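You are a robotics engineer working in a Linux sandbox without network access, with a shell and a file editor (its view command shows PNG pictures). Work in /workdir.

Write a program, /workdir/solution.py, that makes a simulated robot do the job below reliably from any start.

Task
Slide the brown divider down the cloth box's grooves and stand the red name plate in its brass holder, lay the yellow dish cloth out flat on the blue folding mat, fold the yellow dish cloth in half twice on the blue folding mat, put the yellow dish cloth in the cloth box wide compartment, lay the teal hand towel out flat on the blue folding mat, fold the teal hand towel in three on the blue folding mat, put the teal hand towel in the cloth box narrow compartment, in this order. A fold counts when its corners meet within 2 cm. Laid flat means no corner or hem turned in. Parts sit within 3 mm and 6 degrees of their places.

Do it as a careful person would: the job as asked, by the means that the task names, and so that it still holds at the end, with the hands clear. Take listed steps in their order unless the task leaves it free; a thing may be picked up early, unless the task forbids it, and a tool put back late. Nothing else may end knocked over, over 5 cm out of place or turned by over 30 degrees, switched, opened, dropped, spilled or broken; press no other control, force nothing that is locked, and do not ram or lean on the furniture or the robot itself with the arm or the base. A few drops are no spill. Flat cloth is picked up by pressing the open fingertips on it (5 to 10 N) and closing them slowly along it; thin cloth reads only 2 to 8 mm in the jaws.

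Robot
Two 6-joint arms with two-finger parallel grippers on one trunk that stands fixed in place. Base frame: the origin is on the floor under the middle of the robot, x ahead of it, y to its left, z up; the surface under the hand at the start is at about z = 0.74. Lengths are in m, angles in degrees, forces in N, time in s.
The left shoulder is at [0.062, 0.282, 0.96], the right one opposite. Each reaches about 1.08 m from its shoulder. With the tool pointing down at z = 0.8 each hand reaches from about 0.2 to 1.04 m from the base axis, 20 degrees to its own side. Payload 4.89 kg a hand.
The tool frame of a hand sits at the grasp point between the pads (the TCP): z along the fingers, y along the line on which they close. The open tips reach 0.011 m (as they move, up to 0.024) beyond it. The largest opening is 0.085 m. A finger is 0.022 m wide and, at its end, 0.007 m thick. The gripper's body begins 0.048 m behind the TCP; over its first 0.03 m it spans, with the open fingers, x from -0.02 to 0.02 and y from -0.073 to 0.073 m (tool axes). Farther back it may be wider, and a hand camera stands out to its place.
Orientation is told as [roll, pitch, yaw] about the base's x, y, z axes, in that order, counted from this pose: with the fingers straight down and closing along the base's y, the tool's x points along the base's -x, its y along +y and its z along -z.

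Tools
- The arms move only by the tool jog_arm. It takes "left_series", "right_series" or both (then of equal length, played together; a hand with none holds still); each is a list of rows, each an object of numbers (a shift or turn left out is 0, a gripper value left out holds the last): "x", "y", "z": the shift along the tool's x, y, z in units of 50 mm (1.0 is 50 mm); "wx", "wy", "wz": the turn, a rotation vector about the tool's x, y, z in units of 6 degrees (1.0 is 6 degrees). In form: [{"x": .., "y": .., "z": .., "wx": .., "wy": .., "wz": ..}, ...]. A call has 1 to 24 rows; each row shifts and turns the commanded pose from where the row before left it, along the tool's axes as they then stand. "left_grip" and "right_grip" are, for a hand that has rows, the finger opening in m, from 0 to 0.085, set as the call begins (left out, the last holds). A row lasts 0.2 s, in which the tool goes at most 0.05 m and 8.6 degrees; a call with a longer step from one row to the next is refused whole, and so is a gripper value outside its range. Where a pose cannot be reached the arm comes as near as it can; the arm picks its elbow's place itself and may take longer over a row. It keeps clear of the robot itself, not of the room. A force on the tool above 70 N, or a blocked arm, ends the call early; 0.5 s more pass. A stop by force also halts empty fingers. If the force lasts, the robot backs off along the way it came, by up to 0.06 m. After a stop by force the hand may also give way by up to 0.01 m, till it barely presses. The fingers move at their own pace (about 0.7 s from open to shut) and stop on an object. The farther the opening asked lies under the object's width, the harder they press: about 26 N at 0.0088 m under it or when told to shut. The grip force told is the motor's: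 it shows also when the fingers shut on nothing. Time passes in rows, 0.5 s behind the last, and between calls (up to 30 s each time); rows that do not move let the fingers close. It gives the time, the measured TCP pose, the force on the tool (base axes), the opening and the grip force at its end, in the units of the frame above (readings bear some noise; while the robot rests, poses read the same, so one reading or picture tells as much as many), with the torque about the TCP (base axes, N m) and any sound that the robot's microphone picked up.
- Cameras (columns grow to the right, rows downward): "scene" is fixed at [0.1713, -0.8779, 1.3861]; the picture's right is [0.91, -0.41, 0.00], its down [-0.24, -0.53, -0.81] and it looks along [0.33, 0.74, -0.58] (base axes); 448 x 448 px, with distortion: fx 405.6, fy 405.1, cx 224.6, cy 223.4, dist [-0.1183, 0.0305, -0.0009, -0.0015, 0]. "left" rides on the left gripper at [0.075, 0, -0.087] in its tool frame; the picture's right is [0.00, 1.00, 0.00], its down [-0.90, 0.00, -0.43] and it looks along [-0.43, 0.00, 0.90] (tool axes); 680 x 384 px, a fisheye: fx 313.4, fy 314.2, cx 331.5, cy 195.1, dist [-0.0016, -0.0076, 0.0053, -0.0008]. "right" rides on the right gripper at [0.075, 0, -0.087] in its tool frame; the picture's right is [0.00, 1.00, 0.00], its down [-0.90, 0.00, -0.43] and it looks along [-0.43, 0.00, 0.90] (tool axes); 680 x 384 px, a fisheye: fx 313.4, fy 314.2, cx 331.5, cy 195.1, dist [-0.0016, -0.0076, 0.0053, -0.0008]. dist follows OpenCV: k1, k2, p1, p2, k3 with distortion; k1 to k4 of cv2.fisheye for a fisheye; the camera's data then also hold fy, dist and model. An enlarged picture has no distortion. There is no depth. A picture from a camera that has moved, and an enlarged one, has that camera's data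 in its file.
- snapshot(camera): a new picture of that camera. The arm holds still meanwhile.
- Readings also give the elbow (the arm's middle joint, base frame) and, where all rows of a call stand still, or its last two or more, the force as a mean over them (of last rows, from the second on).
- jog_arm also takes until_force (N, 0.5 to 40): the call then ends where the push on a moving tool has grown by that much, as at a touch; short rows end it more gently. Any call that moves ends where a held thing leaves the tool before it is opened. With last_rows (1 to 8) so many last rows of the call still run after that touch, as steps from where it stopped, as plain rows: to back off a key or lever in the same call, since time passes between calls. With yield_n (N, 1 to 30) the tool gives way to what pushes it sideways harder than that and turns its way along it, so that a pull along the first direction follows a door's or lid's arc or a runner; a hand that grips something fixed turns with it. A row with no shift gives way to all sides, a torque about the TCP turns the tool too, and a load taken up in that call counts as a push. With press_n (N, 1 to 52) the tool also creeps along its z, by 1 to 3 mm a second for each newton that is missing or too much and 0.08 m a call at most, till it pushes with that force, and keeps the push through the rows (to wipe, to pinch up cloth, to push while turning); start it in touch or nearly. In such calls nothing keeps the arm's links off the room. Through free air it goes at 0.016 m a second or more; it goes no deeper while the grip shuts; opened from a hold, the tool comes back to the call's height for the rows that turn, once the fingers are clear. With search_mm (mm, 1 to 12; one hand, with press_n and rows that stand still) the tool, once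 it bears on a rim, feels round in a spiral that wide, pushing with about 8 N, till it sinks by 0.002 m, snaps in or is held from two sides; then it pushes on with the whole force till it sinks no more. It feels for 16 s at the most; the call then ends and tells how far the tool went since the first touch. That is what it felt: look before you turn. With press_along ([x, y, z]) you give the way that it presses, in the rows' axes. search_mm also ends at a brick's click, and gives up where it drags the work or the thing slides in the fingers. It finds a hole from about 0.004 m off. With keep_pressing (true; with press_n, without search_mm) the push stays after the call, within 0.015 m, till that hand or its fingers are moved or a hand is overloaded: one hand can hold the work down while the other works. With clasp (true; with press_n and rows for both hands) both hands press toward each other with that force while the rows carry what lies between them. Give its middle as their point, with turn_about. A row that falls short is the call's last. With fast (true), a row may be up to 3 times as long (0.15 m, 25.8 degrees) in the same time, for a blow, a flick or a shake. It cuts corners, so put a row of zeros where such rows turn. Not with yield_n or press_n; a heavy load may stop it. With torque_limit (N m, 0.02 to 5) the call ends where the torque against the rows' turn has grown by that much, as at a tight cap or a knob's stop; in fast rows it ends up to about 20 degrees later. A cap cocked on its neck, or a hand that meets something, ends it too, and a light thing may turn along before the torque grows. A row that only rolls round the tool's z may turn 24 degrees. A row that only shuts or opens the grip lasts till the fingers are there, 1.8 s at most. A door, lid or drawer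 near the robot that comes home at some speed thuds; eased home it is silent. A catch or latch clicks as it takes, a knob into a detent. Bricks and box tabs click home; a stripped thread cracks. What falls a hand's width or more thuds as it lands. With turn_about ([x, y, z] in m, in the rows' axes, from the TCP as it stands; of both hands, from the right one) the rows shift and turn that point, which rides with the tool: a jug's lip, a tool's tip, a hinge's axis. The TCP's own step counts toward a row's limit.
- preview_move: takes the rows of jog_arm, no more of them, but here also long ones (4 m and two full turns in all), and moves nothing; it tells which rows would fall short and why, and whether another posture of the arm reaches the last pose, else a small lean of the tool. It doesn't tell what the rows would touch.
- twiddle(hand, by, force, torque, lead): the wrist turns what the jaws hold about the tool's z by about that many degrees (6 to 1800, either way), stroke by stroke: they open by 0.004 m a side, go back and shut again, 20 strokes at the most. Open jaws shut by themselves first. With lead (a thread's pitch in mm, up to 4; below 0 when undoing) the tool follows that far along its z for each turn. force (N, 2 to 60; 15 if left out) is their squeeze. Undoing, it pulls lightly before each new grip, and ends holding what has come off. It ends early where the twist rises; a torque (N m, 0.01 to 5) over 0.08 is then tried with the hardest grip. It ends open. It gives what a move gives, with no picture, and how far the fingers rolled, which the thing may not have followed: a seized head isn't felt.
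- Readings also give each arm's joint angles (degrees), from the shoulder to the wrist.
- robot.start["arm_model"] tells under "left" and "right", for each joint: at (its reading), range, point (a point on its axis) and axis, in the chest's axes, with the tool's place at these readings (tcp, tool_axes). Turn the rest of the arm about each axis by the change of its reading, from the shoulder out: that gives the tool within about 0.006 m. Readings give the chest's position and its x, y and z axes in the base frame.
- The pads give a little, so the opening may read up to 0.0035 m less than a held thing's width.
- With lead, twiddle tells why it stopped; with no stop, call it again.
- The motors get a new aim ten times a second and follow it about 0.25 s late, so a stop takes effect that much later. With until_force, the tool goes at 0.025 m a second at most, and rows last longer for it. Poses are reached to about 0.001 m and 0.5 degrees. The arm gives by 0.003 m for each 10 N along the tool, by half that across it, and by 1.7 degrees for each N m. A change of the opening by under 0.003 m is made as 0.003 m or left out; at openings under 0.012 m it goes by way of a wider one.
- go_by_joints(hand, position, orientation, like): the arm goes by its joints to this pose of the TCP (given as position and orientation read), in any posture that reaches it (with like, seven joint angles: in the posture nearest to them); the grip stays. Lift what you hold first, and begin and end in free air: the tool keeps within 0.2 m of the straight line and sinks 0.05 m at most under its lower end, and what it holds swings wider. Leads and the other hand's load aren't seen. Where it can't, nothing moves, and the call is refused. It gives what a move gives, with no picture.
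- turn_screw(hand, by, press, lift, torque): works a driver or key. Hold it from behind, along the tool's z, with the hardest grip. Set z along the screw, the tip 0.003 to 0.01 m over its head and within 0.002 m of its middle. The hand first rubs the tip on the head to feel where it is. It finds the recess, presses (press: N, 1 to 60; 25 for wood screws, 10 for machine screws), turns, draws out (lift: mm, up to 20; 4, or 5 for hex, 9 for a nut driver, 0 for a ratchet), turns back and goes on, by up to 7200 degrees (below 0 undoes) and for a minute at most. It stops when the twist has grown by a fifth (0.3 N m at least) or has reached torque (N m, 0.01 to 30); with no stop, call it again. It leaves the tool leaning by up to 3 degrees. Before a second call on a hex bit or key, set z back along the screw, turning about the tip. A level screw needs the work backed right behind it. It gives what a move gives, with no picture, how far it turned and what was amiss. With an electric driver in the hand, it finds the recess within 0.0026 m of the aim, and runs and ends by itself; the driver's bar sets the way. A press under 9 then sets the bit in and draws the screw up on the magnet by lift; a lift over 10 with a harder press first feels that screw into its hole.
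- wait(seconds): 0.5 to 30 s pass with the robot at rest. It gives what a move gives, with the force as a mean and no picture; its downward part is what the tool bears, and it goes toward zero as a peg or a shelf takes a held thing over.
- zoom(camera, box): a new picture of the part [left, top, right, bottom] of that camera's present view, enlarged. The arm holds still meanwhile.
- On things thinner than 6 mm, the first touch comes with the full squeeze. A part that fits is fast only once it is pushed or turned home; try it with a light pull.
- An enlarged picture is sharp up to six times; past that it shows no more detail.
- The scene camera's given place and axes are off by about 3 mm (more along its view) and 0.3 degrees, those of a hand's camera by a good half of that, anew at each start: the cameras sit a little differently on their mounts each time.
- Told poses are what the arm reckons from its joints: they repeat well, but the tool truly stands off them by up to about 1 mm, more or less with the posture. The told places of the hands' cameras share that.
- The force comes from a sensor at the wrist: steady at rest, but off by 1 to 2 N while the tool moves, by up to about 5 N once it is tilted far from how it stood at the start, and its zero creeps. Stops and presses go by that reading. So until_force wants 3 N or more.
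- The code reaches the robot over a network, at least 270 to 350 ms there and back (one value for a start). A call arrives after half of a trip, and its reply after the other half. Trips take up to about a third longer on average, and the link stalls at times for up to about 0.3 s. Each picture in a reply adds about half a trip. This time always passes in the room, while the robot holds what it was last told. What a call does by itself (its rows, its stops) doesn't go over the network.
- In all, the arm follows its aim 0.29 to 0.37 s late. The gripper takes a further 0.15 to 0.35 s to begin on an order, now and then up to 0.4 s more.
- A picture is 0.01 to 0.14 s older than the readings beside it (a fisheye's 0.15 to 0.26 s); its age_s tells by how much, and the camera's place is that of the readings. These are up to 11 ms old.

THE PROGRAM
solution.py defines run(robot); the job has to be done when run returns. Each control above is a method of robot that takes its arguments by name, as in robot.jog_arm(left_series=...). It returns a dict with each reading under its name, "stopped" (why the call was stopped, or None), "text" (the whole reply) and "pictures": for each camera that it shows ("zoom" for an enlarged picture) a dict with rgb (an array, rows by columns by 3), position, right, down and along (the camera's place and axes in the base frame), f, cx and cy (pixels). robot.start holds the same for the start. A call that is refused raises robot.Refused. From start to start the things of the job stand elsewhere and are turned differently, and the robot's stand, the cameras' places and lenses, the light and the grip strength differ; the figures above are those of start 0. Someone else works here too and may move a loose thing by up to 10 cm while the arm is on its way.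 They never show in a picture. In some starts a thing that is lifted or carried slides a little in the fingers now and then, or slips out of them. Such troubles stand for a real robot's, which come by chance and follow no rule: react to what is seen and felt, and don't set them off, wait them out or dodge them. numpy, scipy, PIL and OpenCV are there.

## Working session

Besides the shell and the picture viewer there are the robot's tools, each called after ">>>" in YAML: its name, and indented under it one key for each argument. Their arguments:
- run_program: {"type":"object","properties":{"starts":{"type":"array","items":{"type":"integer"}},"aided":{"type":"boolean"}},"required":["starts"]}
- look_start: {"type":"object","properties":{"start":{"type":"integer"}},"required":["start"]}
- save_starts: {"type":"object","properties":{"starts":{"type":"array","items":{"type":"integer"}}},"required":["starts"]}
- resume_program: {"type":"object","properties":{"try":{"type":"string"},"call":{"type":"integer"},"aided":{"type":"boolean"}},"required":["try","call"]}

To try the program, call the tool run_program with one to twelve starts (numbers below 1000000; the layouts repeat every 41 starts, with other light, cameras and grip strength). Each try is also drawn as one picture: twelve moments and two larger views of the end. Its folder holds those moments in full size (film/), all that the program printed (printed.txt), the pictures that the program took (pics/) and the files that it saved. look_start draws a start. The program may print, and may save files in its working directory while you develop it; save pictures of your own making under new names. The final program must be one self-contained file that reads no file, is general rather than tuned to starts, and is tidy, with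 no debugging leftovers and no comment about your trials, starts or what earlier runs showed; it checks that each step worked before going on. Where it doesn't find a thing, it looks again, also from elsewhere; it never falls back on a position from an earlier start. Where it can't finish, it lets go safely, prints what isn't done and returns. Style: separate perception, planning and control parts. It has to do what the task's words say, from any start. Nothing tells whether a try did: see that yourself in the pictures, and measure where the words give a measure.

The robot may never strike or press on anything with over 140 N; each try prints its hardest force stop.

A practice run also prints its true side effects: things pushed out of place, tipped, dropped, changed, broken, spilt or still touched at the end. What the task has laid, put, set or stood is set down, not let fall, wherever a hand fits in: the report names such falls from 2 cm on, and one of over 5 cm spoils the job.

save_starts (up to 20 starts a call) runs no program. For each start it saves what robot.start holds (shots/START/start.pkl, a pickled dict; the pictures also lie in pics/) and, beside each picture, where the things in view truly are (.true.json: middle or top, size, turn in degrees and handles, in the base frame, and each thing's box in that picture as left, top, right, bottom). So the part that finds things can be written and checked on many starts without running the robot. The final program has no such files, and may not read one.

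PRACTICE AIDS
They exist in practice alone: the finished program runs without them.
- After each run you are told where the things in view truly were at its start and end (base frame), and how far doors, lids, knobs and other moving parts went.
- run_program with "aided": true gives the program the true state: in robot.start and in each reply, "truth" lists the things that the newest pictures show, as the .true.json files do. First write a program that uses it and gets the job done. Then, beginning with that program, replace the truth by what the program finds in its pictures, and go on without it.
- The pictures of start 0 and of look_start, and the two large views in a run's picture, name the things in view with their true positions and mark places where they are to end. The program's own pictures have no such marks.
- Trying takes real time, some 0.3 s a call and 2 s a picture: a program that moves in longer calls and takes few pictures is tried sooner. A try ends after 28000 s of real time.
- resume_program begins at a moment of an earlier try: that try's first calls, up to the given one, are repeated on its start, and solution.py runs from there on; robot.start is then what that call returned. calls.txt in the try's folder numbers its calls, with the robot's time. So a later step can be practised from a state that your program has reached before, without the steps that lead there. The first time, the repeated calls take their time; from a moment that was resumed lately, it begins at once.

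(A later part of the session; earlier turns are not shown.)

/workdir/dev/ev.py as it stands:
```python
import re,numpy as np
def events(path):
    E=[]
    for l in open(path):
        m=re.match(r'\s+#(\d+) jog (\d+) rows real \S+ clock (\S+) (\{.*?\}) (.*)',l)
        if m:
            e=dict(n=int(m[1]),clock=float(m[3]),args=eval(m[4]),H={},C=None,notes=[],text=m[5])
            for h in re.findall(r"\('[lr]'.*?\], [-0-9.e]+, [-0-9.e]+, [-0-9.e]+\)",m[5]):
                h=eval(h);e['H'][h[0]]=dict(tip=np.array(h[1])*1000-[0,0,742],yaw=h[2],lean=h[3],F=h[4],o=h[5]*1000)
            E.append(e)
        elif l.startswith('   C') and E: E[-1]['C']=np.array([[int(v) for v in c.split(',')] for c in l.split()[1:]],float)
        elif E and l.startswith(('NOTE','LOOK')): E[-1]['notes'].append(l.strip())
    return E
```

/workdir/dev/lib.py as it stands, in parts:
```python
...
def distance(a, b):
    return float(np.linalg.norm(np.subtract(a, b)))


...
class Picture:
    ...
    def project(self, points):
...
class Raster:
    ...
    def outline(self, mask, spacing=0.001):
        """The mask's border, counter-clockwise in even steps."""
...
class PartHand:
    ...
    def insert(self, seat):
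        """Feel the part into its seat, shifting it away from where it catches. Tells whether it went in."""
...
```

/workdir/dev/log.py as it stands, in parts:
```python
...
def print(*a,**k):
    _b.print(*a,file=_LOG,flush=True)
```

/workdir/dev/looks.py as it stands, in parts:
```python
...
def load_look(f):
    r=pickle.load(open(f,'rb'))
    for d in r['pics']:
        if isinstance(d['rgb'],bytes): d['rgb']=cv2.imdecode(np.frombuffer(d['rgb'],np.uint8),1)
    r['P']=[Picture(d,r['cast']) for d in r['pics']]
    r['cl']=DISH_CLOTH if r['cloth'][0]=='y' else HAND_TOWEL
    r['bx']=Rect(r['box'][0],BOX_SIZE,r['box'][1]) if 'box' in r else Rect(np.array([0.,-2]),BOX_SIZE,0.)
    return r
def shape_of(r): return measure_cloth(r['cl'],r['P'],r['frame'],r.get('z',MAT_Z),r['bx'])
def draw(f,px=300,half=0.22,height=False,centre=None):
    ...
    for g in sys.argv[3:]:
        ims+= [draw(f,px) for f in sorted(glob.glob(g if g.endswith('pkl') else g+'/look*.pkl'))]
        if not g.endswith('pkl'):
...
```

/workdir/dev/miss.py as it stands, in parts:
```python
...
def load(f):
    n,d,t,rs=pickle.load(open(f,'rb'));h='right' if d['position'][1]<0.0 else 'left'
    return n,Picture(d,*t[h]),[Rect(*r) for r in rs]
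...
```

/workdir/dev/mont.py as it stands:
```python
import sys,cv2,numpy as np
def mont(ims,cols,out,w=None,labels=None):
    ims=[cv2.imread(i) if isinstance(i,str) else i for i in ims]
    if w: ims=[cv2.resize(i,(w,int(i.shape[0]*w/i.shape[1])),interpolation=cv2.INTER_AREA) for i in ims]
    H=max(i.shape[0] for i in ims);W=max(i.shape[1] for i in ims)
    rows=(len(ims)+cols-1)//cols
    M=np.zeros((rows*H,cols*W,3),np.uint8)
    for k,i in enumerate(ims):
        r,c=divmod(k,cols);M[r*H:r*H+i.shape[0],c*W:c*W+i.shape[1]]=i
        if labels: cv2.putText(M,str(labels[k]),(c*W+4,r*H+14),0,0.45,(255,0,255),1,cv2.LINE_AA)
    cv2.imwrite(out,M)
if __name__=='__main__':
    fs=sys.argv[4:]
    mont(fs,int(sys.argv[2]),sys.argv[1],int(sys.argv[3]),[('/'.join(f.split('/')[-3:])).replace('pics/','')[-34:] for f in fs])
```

```bash
cd /workdir && cat > dev/rt.py <<'P'
import sys,glob;sys.path.insert(0,'/workdir/dev')
from ev import *
# retakes: corner relative to the tip (along way, sideways outward, z)
for d in sys.argv[1:]:
    E=events(d+'/log.txt');cl='?';tag='';area=0
    for i,e in enumerate(E):
        for n in e['notes']:
            if n.startswith('LOOK'): cl=n.split()[2];area=float(n.split()[6]);tag='lay'
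            if 'FLIP' in n: tag='FLIP'
            if n=='NOTE s': tag='s'
        g=[v for k,v in e['args'].items() if 'grip' in k]
        if not(g and abs(g[0]-0.046)<1e-6 and len(e['H'])==2 and tag!='s'): continue
        if i+6>=len(E): continue
        j=max(k for k in range(i) if 'press_n' in E[k]['args'])+1
        j0=j-5
        for h in 'lr':
            if any(h not in E[k]['H'] for k in (j0,j,i-2,i-1,i,i+3,i+4)): continue
            L=E[i-2];way=(e['H'][h]['tip']-L['H'][h]['tip'])[:2];way/=np.linalg.norm(way)
            if L['C'] is None: continue
            k=np.linalg.norm(L['C']-L['H'][h]['tip'],axis=1).argmin()
            if np.linalg.norm(L['C'][k]-L['H'][h]['tip'])>40: continue
            o='l' if h=='r' else 'r';out=(e['H'][h]['tip']-e['H'][o]['tip'])[:2];out/=np.linalg.norm(out)
            way=np.array([-out[1],out[0]])*np.sign(np.array([-out[1],out[0]])@way)
            def rel(x,ref=None):
                if x['C'] is None: return '    -     '
                t=(ref or x)['H'][h]['tip'];v=x['C'][k]-t
                return '%3d %3d %2d'%(v[:2]@way,v[:2]@out,x['C'][k][2])
            z0=E[j0-1]['C'][k][2] if E[j0-1]['C'] is not None else -1
            print(d.split('start')[1].rjust(2),cl,'%.2f'%area,tag.ljust(4),'#%3d'%e['n'],h,'z0 %2d o%4.1f'%(z0,E[j]['H'][h]['o']),'land',rel(L),'o%.1f F%d'%(L['H'][h]['o'],L['H'][h]['F'][2]),'|rel',rel(E[i-1],L),'|46',rel(e,L),'|cl',rel(E[i+3],L),'o%.1f'%E[i+3]['H'][h]['o'],'|laid',rel(E[i+4]),'o%.1f'%E[i+4]['H'][h]['o'],'|end',rel(E[i+6],E[i+4]))
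P
python3 dev/rt.py runs/068_start* | awk '$3>0.6' 
```

```text
 0 y 0.71 lay  # 91 l z0  1 o 4.1 land   0  16  5 o2.2 F0 |rel  12  14 15 |46  13  14 15 |cl  14  14 15 o1.5 |laid   4  14 19 o1.5 |end  11  15  3
 0 y 0.71 lay  # 91 r z0  1 o 4.4 land   0  13  7 o2.2 F0 |rel  10  13 15 |46  11  13 15 |cl  15  13 15 o1.5 |laid   4  14 20 o1.5 |end   9  14  8
 0 y 1.01 FLIP #116 l z0  1 o 4.4 land   0   9 21 o3.3 F2 |rel  14  12 13 |46  17  12 11 |cl  14  14  8 o1.5 |laid   0  15 12 o1.5 |end   6  15  3
 0 y 1.01 FLIP #116 r z0  7 o 3.7 land  -1  14  8 o2.2 F0 |rel   9  13 16 |46  12  12 16 |cl  14  13 16 o1.5 |laid   4  13 20 o1.5 |end  10  14  7
11 y 1.00 lay  #152 l z0  3 o 2.9 land   0   5 19 o2.9 F0 |rel  13   3 22 |46  23   7  1 |cl  15  10  1 o1.6 |laid  -1   9  5 o1.6 |end   6  14  2
11 y 1.00 lay  #152 r z0  6 o 2.6 land   0  13  9 o2.6 F0 |rel  14  13 15 |46  15  13 14 |cl  15  13 14 o1.6 |laid   4  11 19 o1.6 |end  11  11  4
11 y 1.00 FLIP #177 l z0  4 o 1.9 land   0 -11 26 o1.9 F1 |rel  13   3 26 |46  25  10  6 |cl  17  10  4 o1.6 |laid   3   8  4 o1.6 |end   5   9  3
11 y 1.00 FLIP #177 r z0  4 o 6.7 land  -2  10 19 o7.0 F3 |rel  13  13 13 |46  19  11 12 |cl  14   7 22 o4.5 |laid   7   8 25 o1.6 |end  20   6 15
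17 y 0.71 lay  # 65 l z0  4 o 2.9 land   0  12  6 o2.9 F0 |rel  12  13 15 |46  12  13 15 |cl  16  13 14 o1.6 |laid   4  13 19 o1.6 |end   9  14  7
17 y 0.71 lay  # 65 r z0  1 o 2.9 land  -1  17  5 o2.9 F0 |rel  11  13 14 |46  12  13 14 |cl  16  13 14 o1.6 |laid   4  13 20 o1.6 |end  10  13  6
17 y 1.00 FLIP # 89 l z0  6 o 2.9 land  -1  21  4 o2.9 F0 |rel   9  21 18 |46  11  21 18 |cl  15  21 17 o1.6 |laid   4  20 21 o1.6 |end  12  20  6
17 y 1.00 FLIP # 89 r z0  1 o 2.9 land   0  12  5 o2.9 F0 |rel   9  13 17 |46  10  13 17 |cl  14  13 17 o1.6 |laid   5  10 22 o1.6 |end  12  11  7
18 t 0.61 lay  #281 l z0 24 o 3.6 land   2 -13 30 o4.0 F5 |rel  17 -14 29 |46  30 -11  6 |cl  37 -19  3 o1.3 |laid  61 -19  1 o0.0 |end  61 -19  1
18 t 0.61 lay  #281 r z0  8 o 4.0 land   9  27 25 o2.7 F3 |rel  21  30 18 |46  32  25  9 |cl  18  23  5 o2.7 |laid   2  22 38 o2.7 |end   6  38  7
18 t 0.68 lay  #309 l z0  1 o 2.3 land   0  17  6 o2.3 F0 |rel   0  15 18 |46  14  17 16 |cl  14  17 16 o1.7 |laid   4  18 20 o1.7 |end  12  19  2
18 t 0.68 lay  #309 r z0  1 o 2.7 land   0  13  6 o2.3 F0 |rel  -6   3 18 |46  12   8 18 |cl  14  11 17 o1.7 |laid   6  11 21 o1.7 |end  13  13  5
 2 y 0.69 lay  # 64 l z0  1 o 2.3 land  -8  22 21 o2.3 F0 |rel  -8   9 20 |46  34  21 16 |cl  16  21  4 o0.0 |laid  11  -8  6 o0.0 |end  12   0 11
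 2 y 0.69 lay  # 64 r z0  1 o 3.6 land   0  18  7 o2.3 F0 |rel   9  17 15 |46  12  17 16 |cl  14  17 16 o1.6 |laid   4  17 19 o1.6 |end  10  16  7
 2 y 1.00 lay  #121 l z0  8 o 2.3 land   0  13 27 o2.0 F4 |rel  11  12 25 |46  22  13  8 |cl  17   9 12 o3.2 |laid   4   6 17 o2.9 |end  14   4 12
 2 y 1.00 lay  #121 r z0  5 o 2.0 land   0   7 19 o2.0 F0 |rel  13   7  1 |46  13   7  1 |cl  18   3  1 o0.0 |laid -13   1  1 o0.0 |end -13   1  1
 2 y 0.99 lay  #180 l z0  1 o 4.0 land   0   5  2 o2.9 F2 |rel  -3   0 20 |46  10   3 17 |cl  14   8 14 o1.6 |laid   4   7 19 o1.6 |end  10  10  7
 2 y 0.99 lay  #180 r z0  1 o 2.9 land   0  17  4 o2.9 F0 |rel   6  14 21 |46  16  16 15 |cl  15  16 15 o1.6 |laid   5  16 19 o1.6 |end  11  16  3
 2 y 1.01 FLIP #205 l z0  1 o 2.9 land   0  18  5 o2.9 F0 |rel   1  11 24 |46  14  13 18 |cl  15  14 18 o1.6 |laid   6  13 21 o1.6 |end  13  14  7
 2 y 1.01 FLIP #205 r z0  8 o 2.3 land   1 -11 20 o2.0 F8 |rel  13  -4 16 |46  20  -4 14 |cl  20  -9  9 o4.0 |laid   3  -8 14 o2.9 |end  12  -6  3
20 t 0.75 lay  #227 r z0 27 o 2.4 land   0 -10 36 o2.4 F0 |rel  13 -10 38 |46  36   0 27 |cl  14   1 21 o2.0 |laid   6   2 24 o2.0 |end  31   3 30
21 t 0.68 lay  #109 l z0 27 o 3.5 land   0  -2 41 o4.0 F3 |rel  13  -3 36 |46  24  -4 29 |cl  16  -3 30 o3.5 |laid  12  -7 33 o3.5 |end  26  -5 18
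21 t 0.68 lay  #109 r z0 26 o 2.5 land   0  16 29 o2.5 F1 |rel   6  12 37 |46  20  19 18 |cl  16  18 21 o3.2 |laid   7  20 23 o3.2 |end  32  22  1
21 t 0.78 lay  #137 l z0  1 o 2.5 land   0   8  6 o2.5 F1 |rel   0   0 24 |46  20   9 16 |cl  16   9 16 o1.5 |laid   4  10 20 o1.5 |end  11  11  7
21 t 0.78 lay  #137 r z0  2 o 2.7 land   0  13  4 o2.5 F0 |rel   8   8 27 |46  21  13 14 |cl  14   9 14 o1.5 |laid   4   9 19 o1.5 |end  12   8 14
21 t 1.00 FLIP #176 l z0  1 o 2.0 land   0  11  3 o2.0 F1 |rel  -7   7  4 |46  -1   7 13 |cl  15   8  8 o1.5 |laid   1   9 12 o1.5 |end   1   6 15
21 t 1.00 FLIP #176 r z0  5 o 3.2 land   0  15  5 o2.7 F0 |rel  10  14 18 |46  12  13 18 |cl  14  15 18 o1.5 |laid   5  15 21 o1.5 |end  12  14 10
21 t 0.65 FLIP #203 l z0  7 o 2.7 land   0  -6 30 o2.7 F0 |rel   0 -12 33 |46  -2 -12 33 |cl  18 -19 18 o0.0 |laid  -2 -24 19 o16.0 |end  32 -15 10
21 t 0.65 FLIP #203 r z0  4 o 2.0 land  -1  13 17 o2.0 F1 |rel   5  16 12 |46  12  17 11 |cl  12  23  3 o0.5 |laid   0  22  4 o15.5 |end   1  21  4
22 t 0.90 lay  # 65 l z0  1 o 2.8 land   0  14  5 o2.8 F0 |rel  -3  11 16 |46   8  13 15 |cl  15  14 16 o1.6 |laid   4  14 20 o1.6 |end  13  14  1
22 t 0.90 lay  # 65 r z0  1 o 2.4 land   0  17  6 o2.4 F0 |rel   0  14 19 |46  13  17 16 |cl  15  17 16 o1.6 |laid   5  17 20 o1.6 |end  13  17  6
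22 t 1.00 lay  #108 l z0  1 o 2.4 land   0  15  7 o2.4 F0 |rel -14  14 11 |46  -7  13 11 |cl  14  11 13 o2.0 |laid   3  10 17 o1.6 |end  11   8  5
22 t 1.00 lay  #151 l z0  3 o 2.0 land   0   9 30 o2.0 F1 |rel   8   6 33 |46  28  11  7 |cl  17  11  7 o4.4 |laid   0  10 11 o1.6 |end   7  11  4
22 t 1.00 lay  #151 r z0  1 o 2.4 land   0  16  5 o2.8 F0 |rel   5  13 23 |46  21  16 15 |cl  17  16 16 o1.6 |laid   5  15 19 o1.6 |end  12  16  5
22 t 1.00 FLIP #176 l z0  4 o 3.2 land   0   5 23 o2.8 F1 |rel  16  12  5 |46  34  15  7 |cl  14  18  5 o2.0 |laid   0  18 47 o2.0 |end  -8  14  7
22 t 1.00 FLIP #176 r z0  5 o 2.4 land   0   1 29 o2.4 F0 |rel  13  -1 29 |46  27   4  3 |cl  29   0  2 o0.4 |laid   7  -8  3 o0.0 |end   6  -8  2
22 t 0.98 lay  #289 l z0  7 o 2.8 land   0  11 11 o2.8 F2 |rel  12   4 29 |46  25   9 12 |cl  15  10 14 o1.6 |laid   4   8 18 o1.6 |end  12   9  1
22 t 0.98 lay  #289 r z0 11 o 3.6 land   0  10 17 o3.2 F0 |rel   3   9 24 |46  14  13 13 |cl  15  19 12 o2.0 |laid   4  20 17 o2.0 |end  22  11  6
 4 y 0.73 lay  #145 l z0 16 o 7.7 land  -1  -3 19 o4.8 F6 |rel  -3  11 27 |46   1   9 20 |cl  15   3 11 o1.6 |laid   3   2 14 o1.6 |end   8   1  8
 4 y 0.73 lay  #145 r z0  5 o 3.2 land   0   0 35 o2.9 F1 |rel  13  -6 30 |46  33  -2  3 |cl  32  -2  2 o0.0 |laid  -1  -7  2 o0.0 |end  -1  -6  2
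 4 y 0.81 lay  #174 l z0  4 o 4.0 land   0  12  6 o2.9 F0 |rel   3   8 20 |46   8  10 18 |cl  16  11 17 o1.6 |laid   5  12 21 o1.6 |end  10  13  9
 4 y 0.81 lay  #174 r z0  1 o 3.2 land  -1  16  5 o3.2 F0 |rel   7  18 17 |46  15  18 14 |cl  15  14 13 o2.4 |laid   3  15 17 o2.4 |end  13  13  8
 4 y 1.00 lay  #219 l z0  7 o 2.4 land   0   8 15 o2.4 F0 |rel  13   8 22 |46  12  12 14 |cl  14  11 15 o1.6 |laid   5  13 19 o1.6 |end  12  17  4
 4 y 1.00 lay  #219 r z0  3 o 4.0 land   0  13  7 o2.9 F0 |rel   9  12 15 |46  14  12 16 |cl  17  10 17 o1.6 |laid   5   7 21 o1.6 |end  12   5  5
 4 y 1.02 FLIP #261 l z0  3 o 2.9 land   0  17  5 o2.9 F0 |rel   3  14 21 |46   3  14 21 |cl  14  16 18 o1.6 |laid   5  15 22 o1.6 |end  13  17  7
 4 y 1.02 FLIP #261 r z0 13 o 1.9 land   0  -3 27 o1.9 F0 |rel  13   0 28 |46  32   2  7 |cl  14   0  3 o2.9 |laid   0   1  8 o2.9 |end  12   0  3
 5 t 0.65 lay  # 90 l z0  3 o 3.1 land -21   0  6 o2.4 F1 |rel -33   1  5 |46 -29   0  3 |cl  -7   0  3 o2.9 |laid -23   1  2 o2.9 |end -21 -11  9
 5 t 0.71 lay  #117 l z0 10 o 3.6 land   4 -33  1 o3.6 F3 |rel  16 -43  1 |46  16 -43  1 |cl  27 -33  1 o2.4 |laid   4 -33  1 o2.4 |end   5 -34  1
 5 t 0.71 lay  #117 r z0  1 o 3.6 land -13  21  3 o2.4 F1 |rel -18  23  2 |46  -5  24  4 |cl  14  21  7 o1.9 |laid   0  20 11 o1.7 |end  -2  24 13
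 5 t 0.95 lay  #176 l z0  1 o 2.4 land   0  15  4 o2.4 F0 |rel   1  10 22 |46  15  14 16 |cl  14  14 16 o1.7 |laid   5  14 21 o1.7 |end  12  12  7
 5 t 0.95 lay  #176 r z0 16 o 3.1 land   0   3 35 o2.4 F1 |rel  13   1 33 |46  34  10  1 |cl  34  10  1 o0.0 |laid   1   1  1 o0.0 |end   1   1  1
 5 t 0.99 lay  #234 l z0 16 o 3.6 land   0   0 29 o2.4 F0 |rel  13   4 26 |46  27   9  8 |cl  15  11 13 o1.7 |laid   3  10 18 o1.7 |end  12  12  1
 5 t 0.99 lay  #234 r z0  1 o 3.6 land   0  14  4 o2.9 F0 |rel   1  11 20 |46  14  13 16 |cl  14  13 16 o1.7 |laid   5  13 20 o1.7 |end  12  14  5
 5 t 1.01 FLIP #258 l z0  1 o 2.9 land   0   5  5 o2.4 F3 |rel   0   0 20 |46   3   0 21 |cl  15   4 18 o1.7 |laid   5   4 20 o1.7 |end   7   6  9
 5 t 1.01 FLIP #258 r z0  5 o 2.9 land   0  14 18 o1.9 F1 |rel   2  15  3 |46   2  16  2 |cl   3  16  2 o0.0 |laid  -3  10  3 o0.0 |end  -3  10  3
 5 t 0.69 FLIP #284 l z0  1 o 3.1 land   0  12  8 o3.1 F0 |rel   6  14 22 |46   5  14 23 |cl  14  15 20 o1.7 |laid   4  13 24 o1.7 |end   5  15 12
 5 t 0.69 FLIP #284 r z0  1 o 3.1 land   0   3  5 o2.9 F0 |rel   1   4 20 |46   6   5 20 |cl  15   6 19 o1.7 |laid   4   7 22 o1.7 |end   7  10 10
 7 y 0.68 lay  # 82 l z0 15 o 4.0 land  -7  22  7 o2.4 F1 |rel   4  19 23 |46  17  21 16 |cl  14  21 17 o1.6 |laid   4  23 20 o1.6 |end   7  25 12
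 7 y 1.00 FLIP #109 l z0  1 o 2.9 land   0   8  4 o2.9 F0 |rel  10   9 18 |46  11   9 18 |cl  14   9 17 o1.6 |laid   5   8 22 o1.6 |end  11   7 10
 7 y 1.00 FLIP #109 r z0  1 o 2.4 land   0  17  5 o2.4 F1 |rel   0  12 28 |46  11  15 23 |cl  14  14 21 o1.6 |laid   6  16 23 o1.6 |end  12  18 11
```

```bash
cd /workdir && cat > dev/mesh.py <<'P'
import sys,glob,re;sys.path.insert(0,'/workdir/dev')
from looks import *
acc={'y':[],'t':[]}
for d in sorted(glob.glob('runs/06[38]_start*')):
    for l in open(d+'/log.txt'):
        m=re.match(r'LOOK (\d+) (\w) call \d+ area ([\d.]+)',l)
        if not m or float(m[3])<0.985 or len(acc[m[2]])>=30: continue
        r=load_look(d+'/look_%02d.pkl'%int(m[1]))
        if not r['truth']: continue
        c=np.array(r['truth']['own_corners'])
        s=r['cl'].side
        if max(abs(distance(c[k,:2],c[k-1,:2])-s) for k in range(4))>0.004: continue
        n=560;u=np.linspace(0,1,n)[:,None,None];v=np.linspace(0,1,n)[None,:,None]
        P=c[0]*(1-u)*(1-v)+c[1]*u*(1-v)+c[2]*u*v+c[3]*(1-u)*v;P[...,2]=0.7435
        px=r['P'][0].project(P.reshape(-1,3)).reshape(n,n,2).astype(np.float32)
        im=cv2.remap(np.float32(r['P'][0].rgb).sum(2),px[...,0],px[...,1],cv2.INTER_CUBIC)
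        acc[m[2]].append(np.log(im+10))
pickle.dump(acc,open('/tmp/tex.pkl','wb'))
ims=[]
for k in 'yt':
    A=np.array(acc[k]);print(k,len(A))
    D=np.array([a-cv2.GaussianBlur(a,(0,0),25) for a in A])
    for x in (D[0],D[-1],D.mean(0)):
        ims.append(cv2.cvtColor(np.uint8(np.clip(128+x/x[30:-30,30:-30].std()*35,0,255)),cv2.COLOR_GRAY2BGR))
mont(ims,3,'/tmp/m.png')
P
python3 dev/mesh.py
```

```text
y 5
t 2
```

View /tmp/m.png

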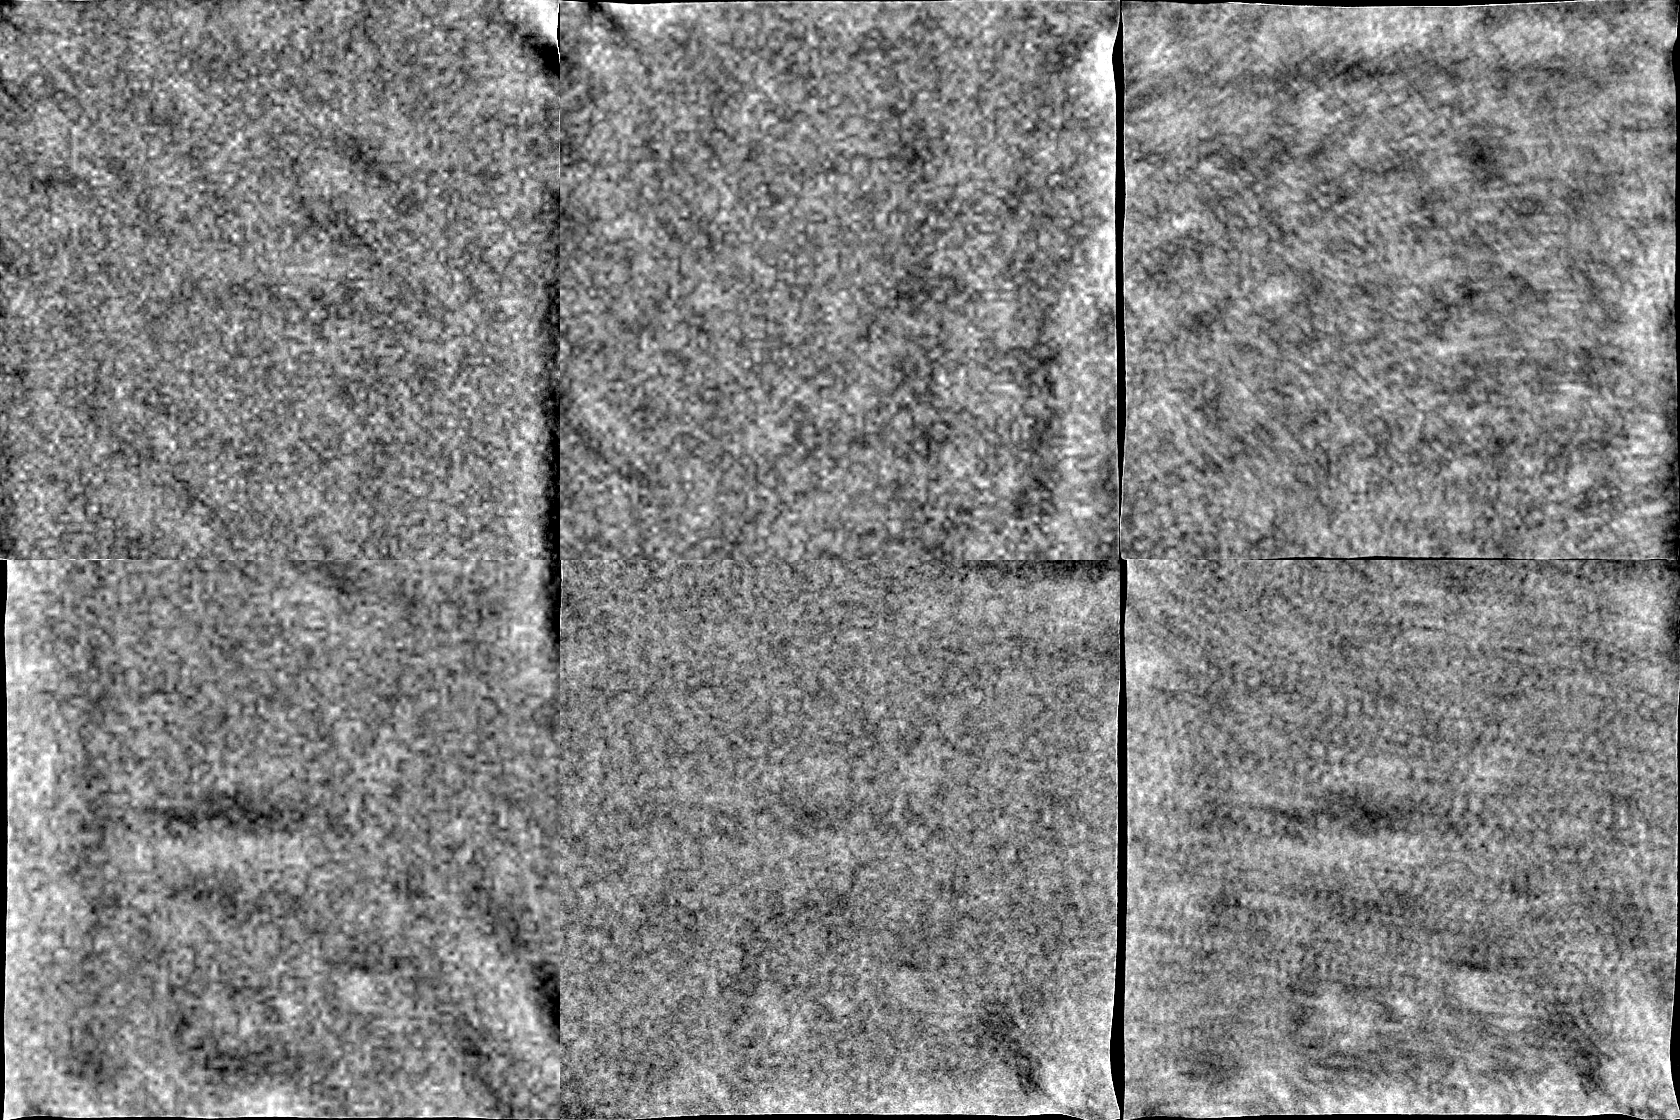

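```bash
cd /workdir && python3 - <<'P'
import sys,glob;sys.path.insert(0,'dev')
from looks import *
ims=[];H=[]
for s,n in ((13,28),(13,44),(18,15),(20,20),(21,13),(21,19),(4,18),(4,25)):
    f='runs/063_start%d/look_%02d.pkl'%(s,n)
    r=load_look(f);sh=shape_of(r);c=np.array(r['truth']['own_corners'])
    r0=load_look('runs/063_start%d/look_%02d.pkl'%(s,n-1));c0=np.array(r0['truth']['own_corners'])
    out=[]
    for k in range(4):
        near=sh.outline[np.abs(sh.outline[:,1]-(c[k,1]+0.02*np.sign(sh.centre[1]-c[k,1])))<0.005]
        out.append('y%+d mv%4d  from-x %3d from+x %3d z%2d'%(np.sign(c[k,1]-sh.centre[1]),1000*(c[k,0]-c0[k,0]),1000*(c[k,0]-near[:,0].min()),1000*(near[:,0].max()-c[k,0]),1000*c[k,2]-742))
    print(s,n,' | '.join(sorted(out)))
    ims.append(draw(f,240,0.14));H.append(draw(f,240,0.14,0.03))
for s,n in ((13,30),(13,45),(18,16),(20,21),(21,14),(21,20),(4,19),(4,26)):
    H.append(draw('runs/063_start%d/look_%02d.pkl'%(s,n),240,0.14))
mont(ims+H,8,'/tmp/m.png')
P
grep -n -A22 "def stowing_by_ends" dev/src_v1/2*.py; grep -n "BITE" dev/src_v[123]/2*.py | grep "=" | head; grep -n -A16 "def pleating" dev/src_v4/26*.py;grep -n -A10 "def arc_track" dev/src_v4/26*.py
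```

```text
13 28 y+1 mv -14  from-x  90 from+x   0 z 5 | y+1 mv 138  from-x   8 from+x  82 z 1 | y-1 mv -16  from-x  90 from+x   0 z 1 | y-1 mv 138  from-x   0 from+x  89 z 1
13 44 y+1 mv  13  from-x  -3 from+x  94 z 1 | y+1 mv-136  from-x  89 from+x   3 z 3 | y-1 mv  16  from-x   8 from+x  69 z 1 | y-1 mv-169  from-x  68 from+x   9 z18
18 15 y+1 mv  14  from-x  -2 from+x  78 z 5 | y+1 mv-154  from-x  71 from+x   4 z16 | y-1 mv   9  from-x  -4 from+x  85 z 2 | y-1 mv-156  from-x  72 from+x   6 z25
20 20 y+1 mv -13  from-x  73 from+x   1 z 2 | y+1 mv 159  from-x   8 from+x  65 z24 | y-1 mv -19  from-x  82 from+x   4 z 7 | y-1 mv 138  from-x  -1 from+x  88 z 3
21 13 y+1 mv -18  from-x  84 from+x   4 z 3 | y+1 mv 139  from-x  -1 from+x  90 z 1 | y-1 mv  -7  from-x  74 from+x   0 z 6 | y-1 mv 159  from-x   5 from+x  68 z25
21 19 y+1 mv  19  from-x   8 from+x  67 z 4 | y+1 mv-156  from-x  71 from+x   5 z18 | y-1 mv  22  from-x   1 from+x  77 z 7 | y-1 mv-151  from-x  68 from+x  10 z24
4 18 y+1 mv  16  from-x   0 from+x  91 z 6 | y+1 mv-137  from-x  91 from+x  -1 z 1 | y-1 mv  13  from-x  14 from+x  63 z 1 | y-1 mv-176  from-x  65 from+x  12 z14
4 25 y+1 mv -26  from-x  -1 from+x  96 z14 | y+1 mv-171  from-x  90 from+x   3 z 3 | y-1 mv  18  from-x   1 from+x  77 z 6 | y-1 mv-147  from-x  80 from+x  -2 z12
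dev/src_v1/26_plan_cloth.py:187:def stowing_by_ends(sheet, compartment):
dev/src_v1/26_plan_cloth.py-188-    """Take a folded strip by both ends and lower it, taut, into the compartment."""
dev/src_v1/26_plan_cloth.py-189-    first = int(np.argmin(sheet.lengths[:2] + sheet.lengths[2:]))
dev/src_v1/26_plan_cloth.py-190-    pinches = [side_pinch(sheet, side, sheet.lengths[side] / 2, 0.028, 3) for side in (first, first + 2)]
dev/src_v1/26_plan_cloth.py-191-    line = pinches[0].point - pinches[1].point
dev/src_v1/26_plan_cloth.py-192-    turn = wrap(compartment.yaw + 90.0 - bearing(line), period=180.0)
dev/src_v1/26_plan_cloth.py-193-    tracks = []
dev/src_v1/26_plan_cloth.py-194-    for pinch, sign in zip(pinches, (1, -1)):
dev/src_v1/26_plan_cloth.py-195-        outward = sign * direction(bearing(line) + turn)
dev/src_v1/26_plan_cloth.py-196-        goal = Pose(at_height(compartment.centre + outward * (np.linalg.norm(line) / 2), BOX_FLOOR_Z + 0.007),
dev/src_v1/26_plan_cloth.py-197-                    pinch.yaw + turn)
dev/src_v1/26_plan_cloth.py-198-        tracks.append(pinch.poses() + [Pose(at_height(pinch.point, MAT_Z + 0.1), pinch.yaw), goal.at(MAT_Z + 0.1),
dev/src_v1/26_plan_cloth.py-199-                                       goal, sweep_off(goal, outward, 0.015)])
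dev/src_v1/26_plan_cloth.py-200-    return pinches, tracks
dev/src_v1/26_plan_cloth.py-201-
dev/src_v2/26_plan_cloth.py:7:CORNER_BITE, EDGE_BITE = 0.035, 0.042
dev/src_v2/26_plan_cloth.py:25:    def at_edge(cls, edge, inward, bite=CORNER_BITE, layers=1):
dev/src_v2/26_plan_cloth.py:155:    end = cloth.side / 2 - CORNER_BITE
dev/src_v2/26_plan_cloth.py:242:def edge_pinch(sheet, side, offset, layers, bite=EDGE_BITE):
dev/src_v2/26_plan_cloth.py:255:    goals = [edge_pinch(sheet, side + 2, -offset, 2, EDGE_BITE - 0.008).point for offset in offsets]
dev/src_v2/26_plan_cloth.py:262:    tail = (sheet.lengths[side - 1] + sheet.lengths[(side + 1) % 4]) / 2 - EDGE_BITE
dev/src_v2/26_plan_cloth.py:271:    end = max(EDGE_BITE / 2 - tail / 2 - 0.03, EDGE_BITE + 0.002 - wall)
dev/src_v2/26_plan_cloth.py:278:    pinches = [edge_pinch(sheet, side, offset, 3, CORNER_BITE) for offset in offsets]
dev/src_v2/26_plan_cloth.py:282:    end = (sheet.lengths[side - 1] + sheet.lengths[(side + 1) % 4]) / 4 - CORNER_BITE + 0.005
dev/src_v3/26_plan_cloth.py:7:CORNER_BITE, EDGE_BITE = 0.035, 0.042
253:def pleating(sheet, side):
254-    """Lift the line a third in from a side and lay it on the opposite hem, which folds the cloth in three."""
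255-    pinches, hems = ridge_pinches(sheet, side, 0.345), ridge_pinches(sheet, side, 1.0)
256-    return [arc_track(pinch, hem.point - (0.008 + pinch.opening / 2) * pinch.across, 0.04, 15.0)
257-            for pinch, hem in zip(pinches, hems)], pinches[0].across
258-
259-
260-def crease_pinch(sheet, side, offset, layers):
261-    """A pinch of the crease along a side of a folded cloth, `offset` from its middle."""
262-    middle, inward = np.mean(sheet.ends(side), axis=0), sheet.inward(side)
263-    along = -left_of(inward)
264-    aside = np.abs((sheet.outline - middle) @ along - offset)
265-    beside = sheet.outline[aside < aside.min() + FINGER_HALF_WIDTH]
266-    return Pinch.at_edge(middle + offset * along + np.min((beside - middle) @ inward) * inward, inward, CREASE_BITE, layers)
267-
268-
269-def drawing_in(sheet, side, space):
245:def arc_track(pinch, goal, rise, last_lean=0.0):
246-    """Pinch, then go to the goal in an arc."""
247-    travel = goal - pinch.point
248-    arc = [((1 - direction(angle)[0]) / 2, direction(angle)[1]) for angle in np.linspace(0.0, 180.0, 9)[1:]]
249-    return pinch.poses + [pinch.held(pinch.point + share * travel, rise * lift + 0.012 * share,
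250-                                     lean=last_lean * share * unit(travel)) for share, lift in arc]
251-
252-
253-def pleating(sheet, side):
254-    """Lift the line a third in from a side and lay it on the opposite hem, which folds the cloth in three."""
255-    pinches, hems = ridge_pinches(sheet, side, 0.345), ridge_pinches(sheet, side, 1.0)
```

View /tmp/m.png

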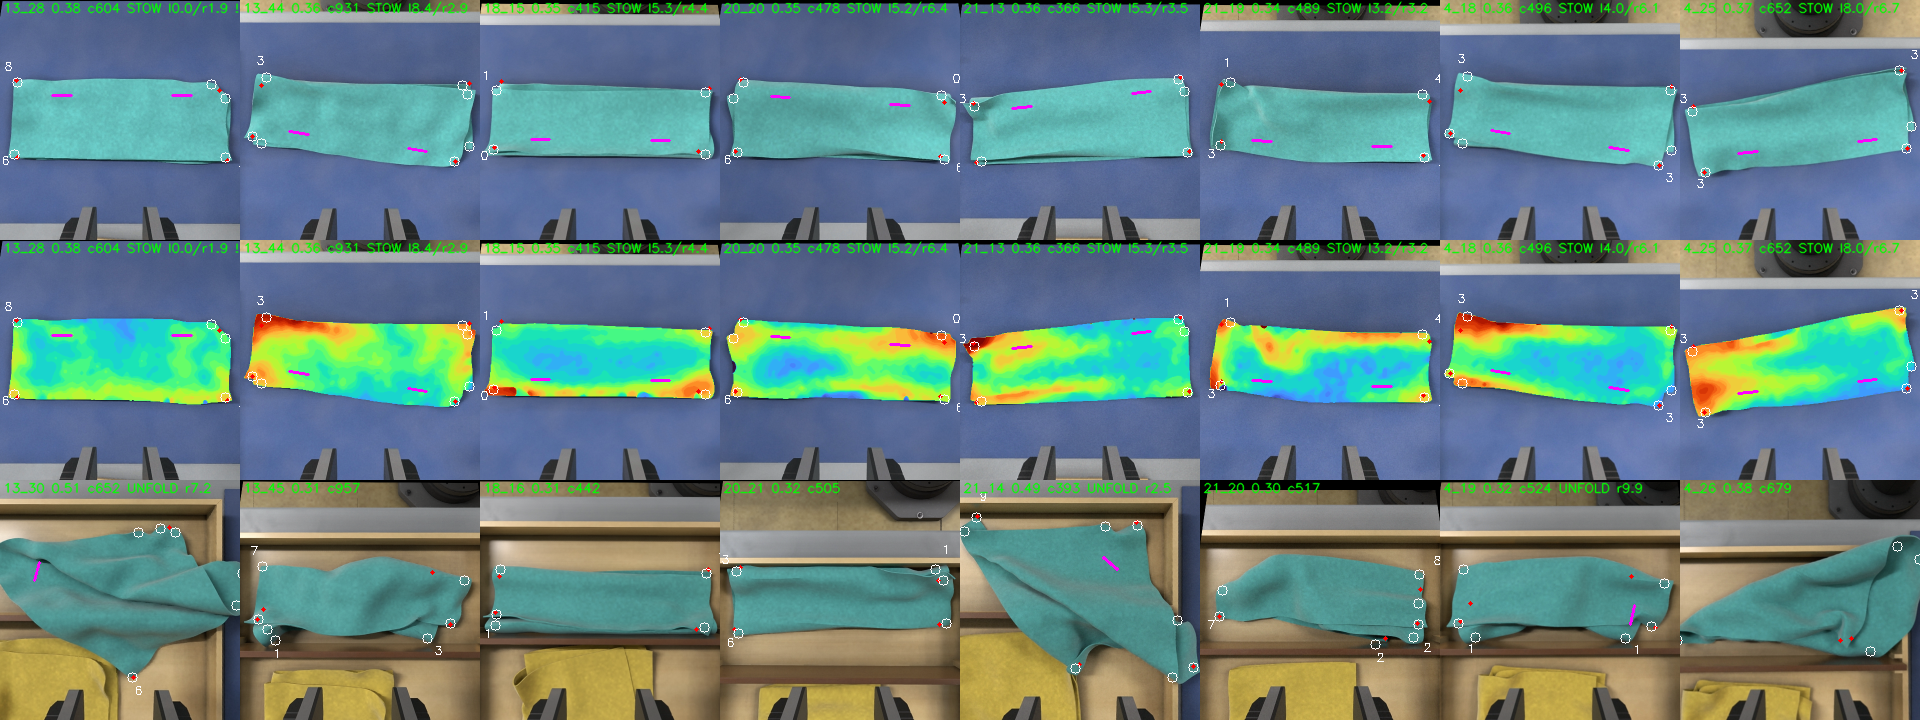

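```bash
cd /workdir && python3 dev/sumlog.py $(ls -d runs/03[0-9]_start* runs/0[456][0-9]_*| grep -v 063 | grep -v 068 | while read d; do [ -f $d/log.txt ] && echo $d; done) 2>&1 | grep -A1 -E "STOW|^==" | grep -v "^--" | awk '/^==/{h=$0;next} /STOW/{if(h)print h;h="";print;p=1;next} p{print;p=0}' | cut -c1-150; ls -la --time-style=+%H:%M dev/src_v*/26* dev/t[23]*.py | awk '{print $6,$7}' | paste -sd' '
```

```text
== runs/061_start7
   2 y c49 0.240 [137 141 145 136] sd 2.0 Q 15(xy 15) top 24 STOW r2.4
   3 y c76 0.263 [136 147 148 162] sd 9.0 Q 29(xy 29) top 26 UNFOLD r4.0
== runs/062_start7
   2 y c49 0.239 [136 144 141 136] sd 6.0 Q 13(xy 12) top 22 STOW r4.5
   3 y c78 0.253 [139 143 141 154] sd 3.0 Q 17(xy 16) top 23 
02:53 dev/src_v1/26_plan_cloth.py 06:17 dev/src_v2/26_plan_cloth.py 08:44 dev/src_v3/26_plan_cloth.py 10:47 dev/src_v4/26_plan_cloth.py 01:59 dev/t2.py 05:42 dev/t20.py 06:58 dev/t21.py 07:06 dev/t22.py 07:09 dev/t23.py 07:18 dev/t24.py 07:30 dev/t25.py 07:36 dev/t26.py 07:40 dev/t27.py 07:45 dev/t28.py 08:00 dev/t29.py 02:03 dev/t3.py 08:07 dev/t30.py 08:35 dev/t31.py 08:37 dev/t32.py 08:54 dev/t33.py 10:29 dev/t34.py 10:41 dev/t35.py 10:47 dev/t36.py 11:11 dev/t37.py
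```

```bash
cd /workdir && python3 - <<'P'
import sys,glob;sys.path.insert(0,'dev')
from looks import *
ims=[]
for d in sorted(glob.glob('runs/0[2-5]*_start*')):
    fs=sorted(glob.glob(d+'/look*.pkl'));prev=None;pin=False
    for f in fs:
        try: r=pickle.load(open(f,'rb'))
        except Exception as e: continue
        inbox=r.get('z',0)>0.745
        if inbox and not pin and prev:
            try: ims+=[draw(prev,235,0.14),draw(f,235,0.14)];cv2.putText(ims[-1],d[5:8],(3,30),0,0.5,(0,255,255),1)
            except Exception as e: print(f,e)
        prev=f;pin=inbox
print(len(ims));mont(ims,8,'/tmp/m.png')
P
```

```text
90
```

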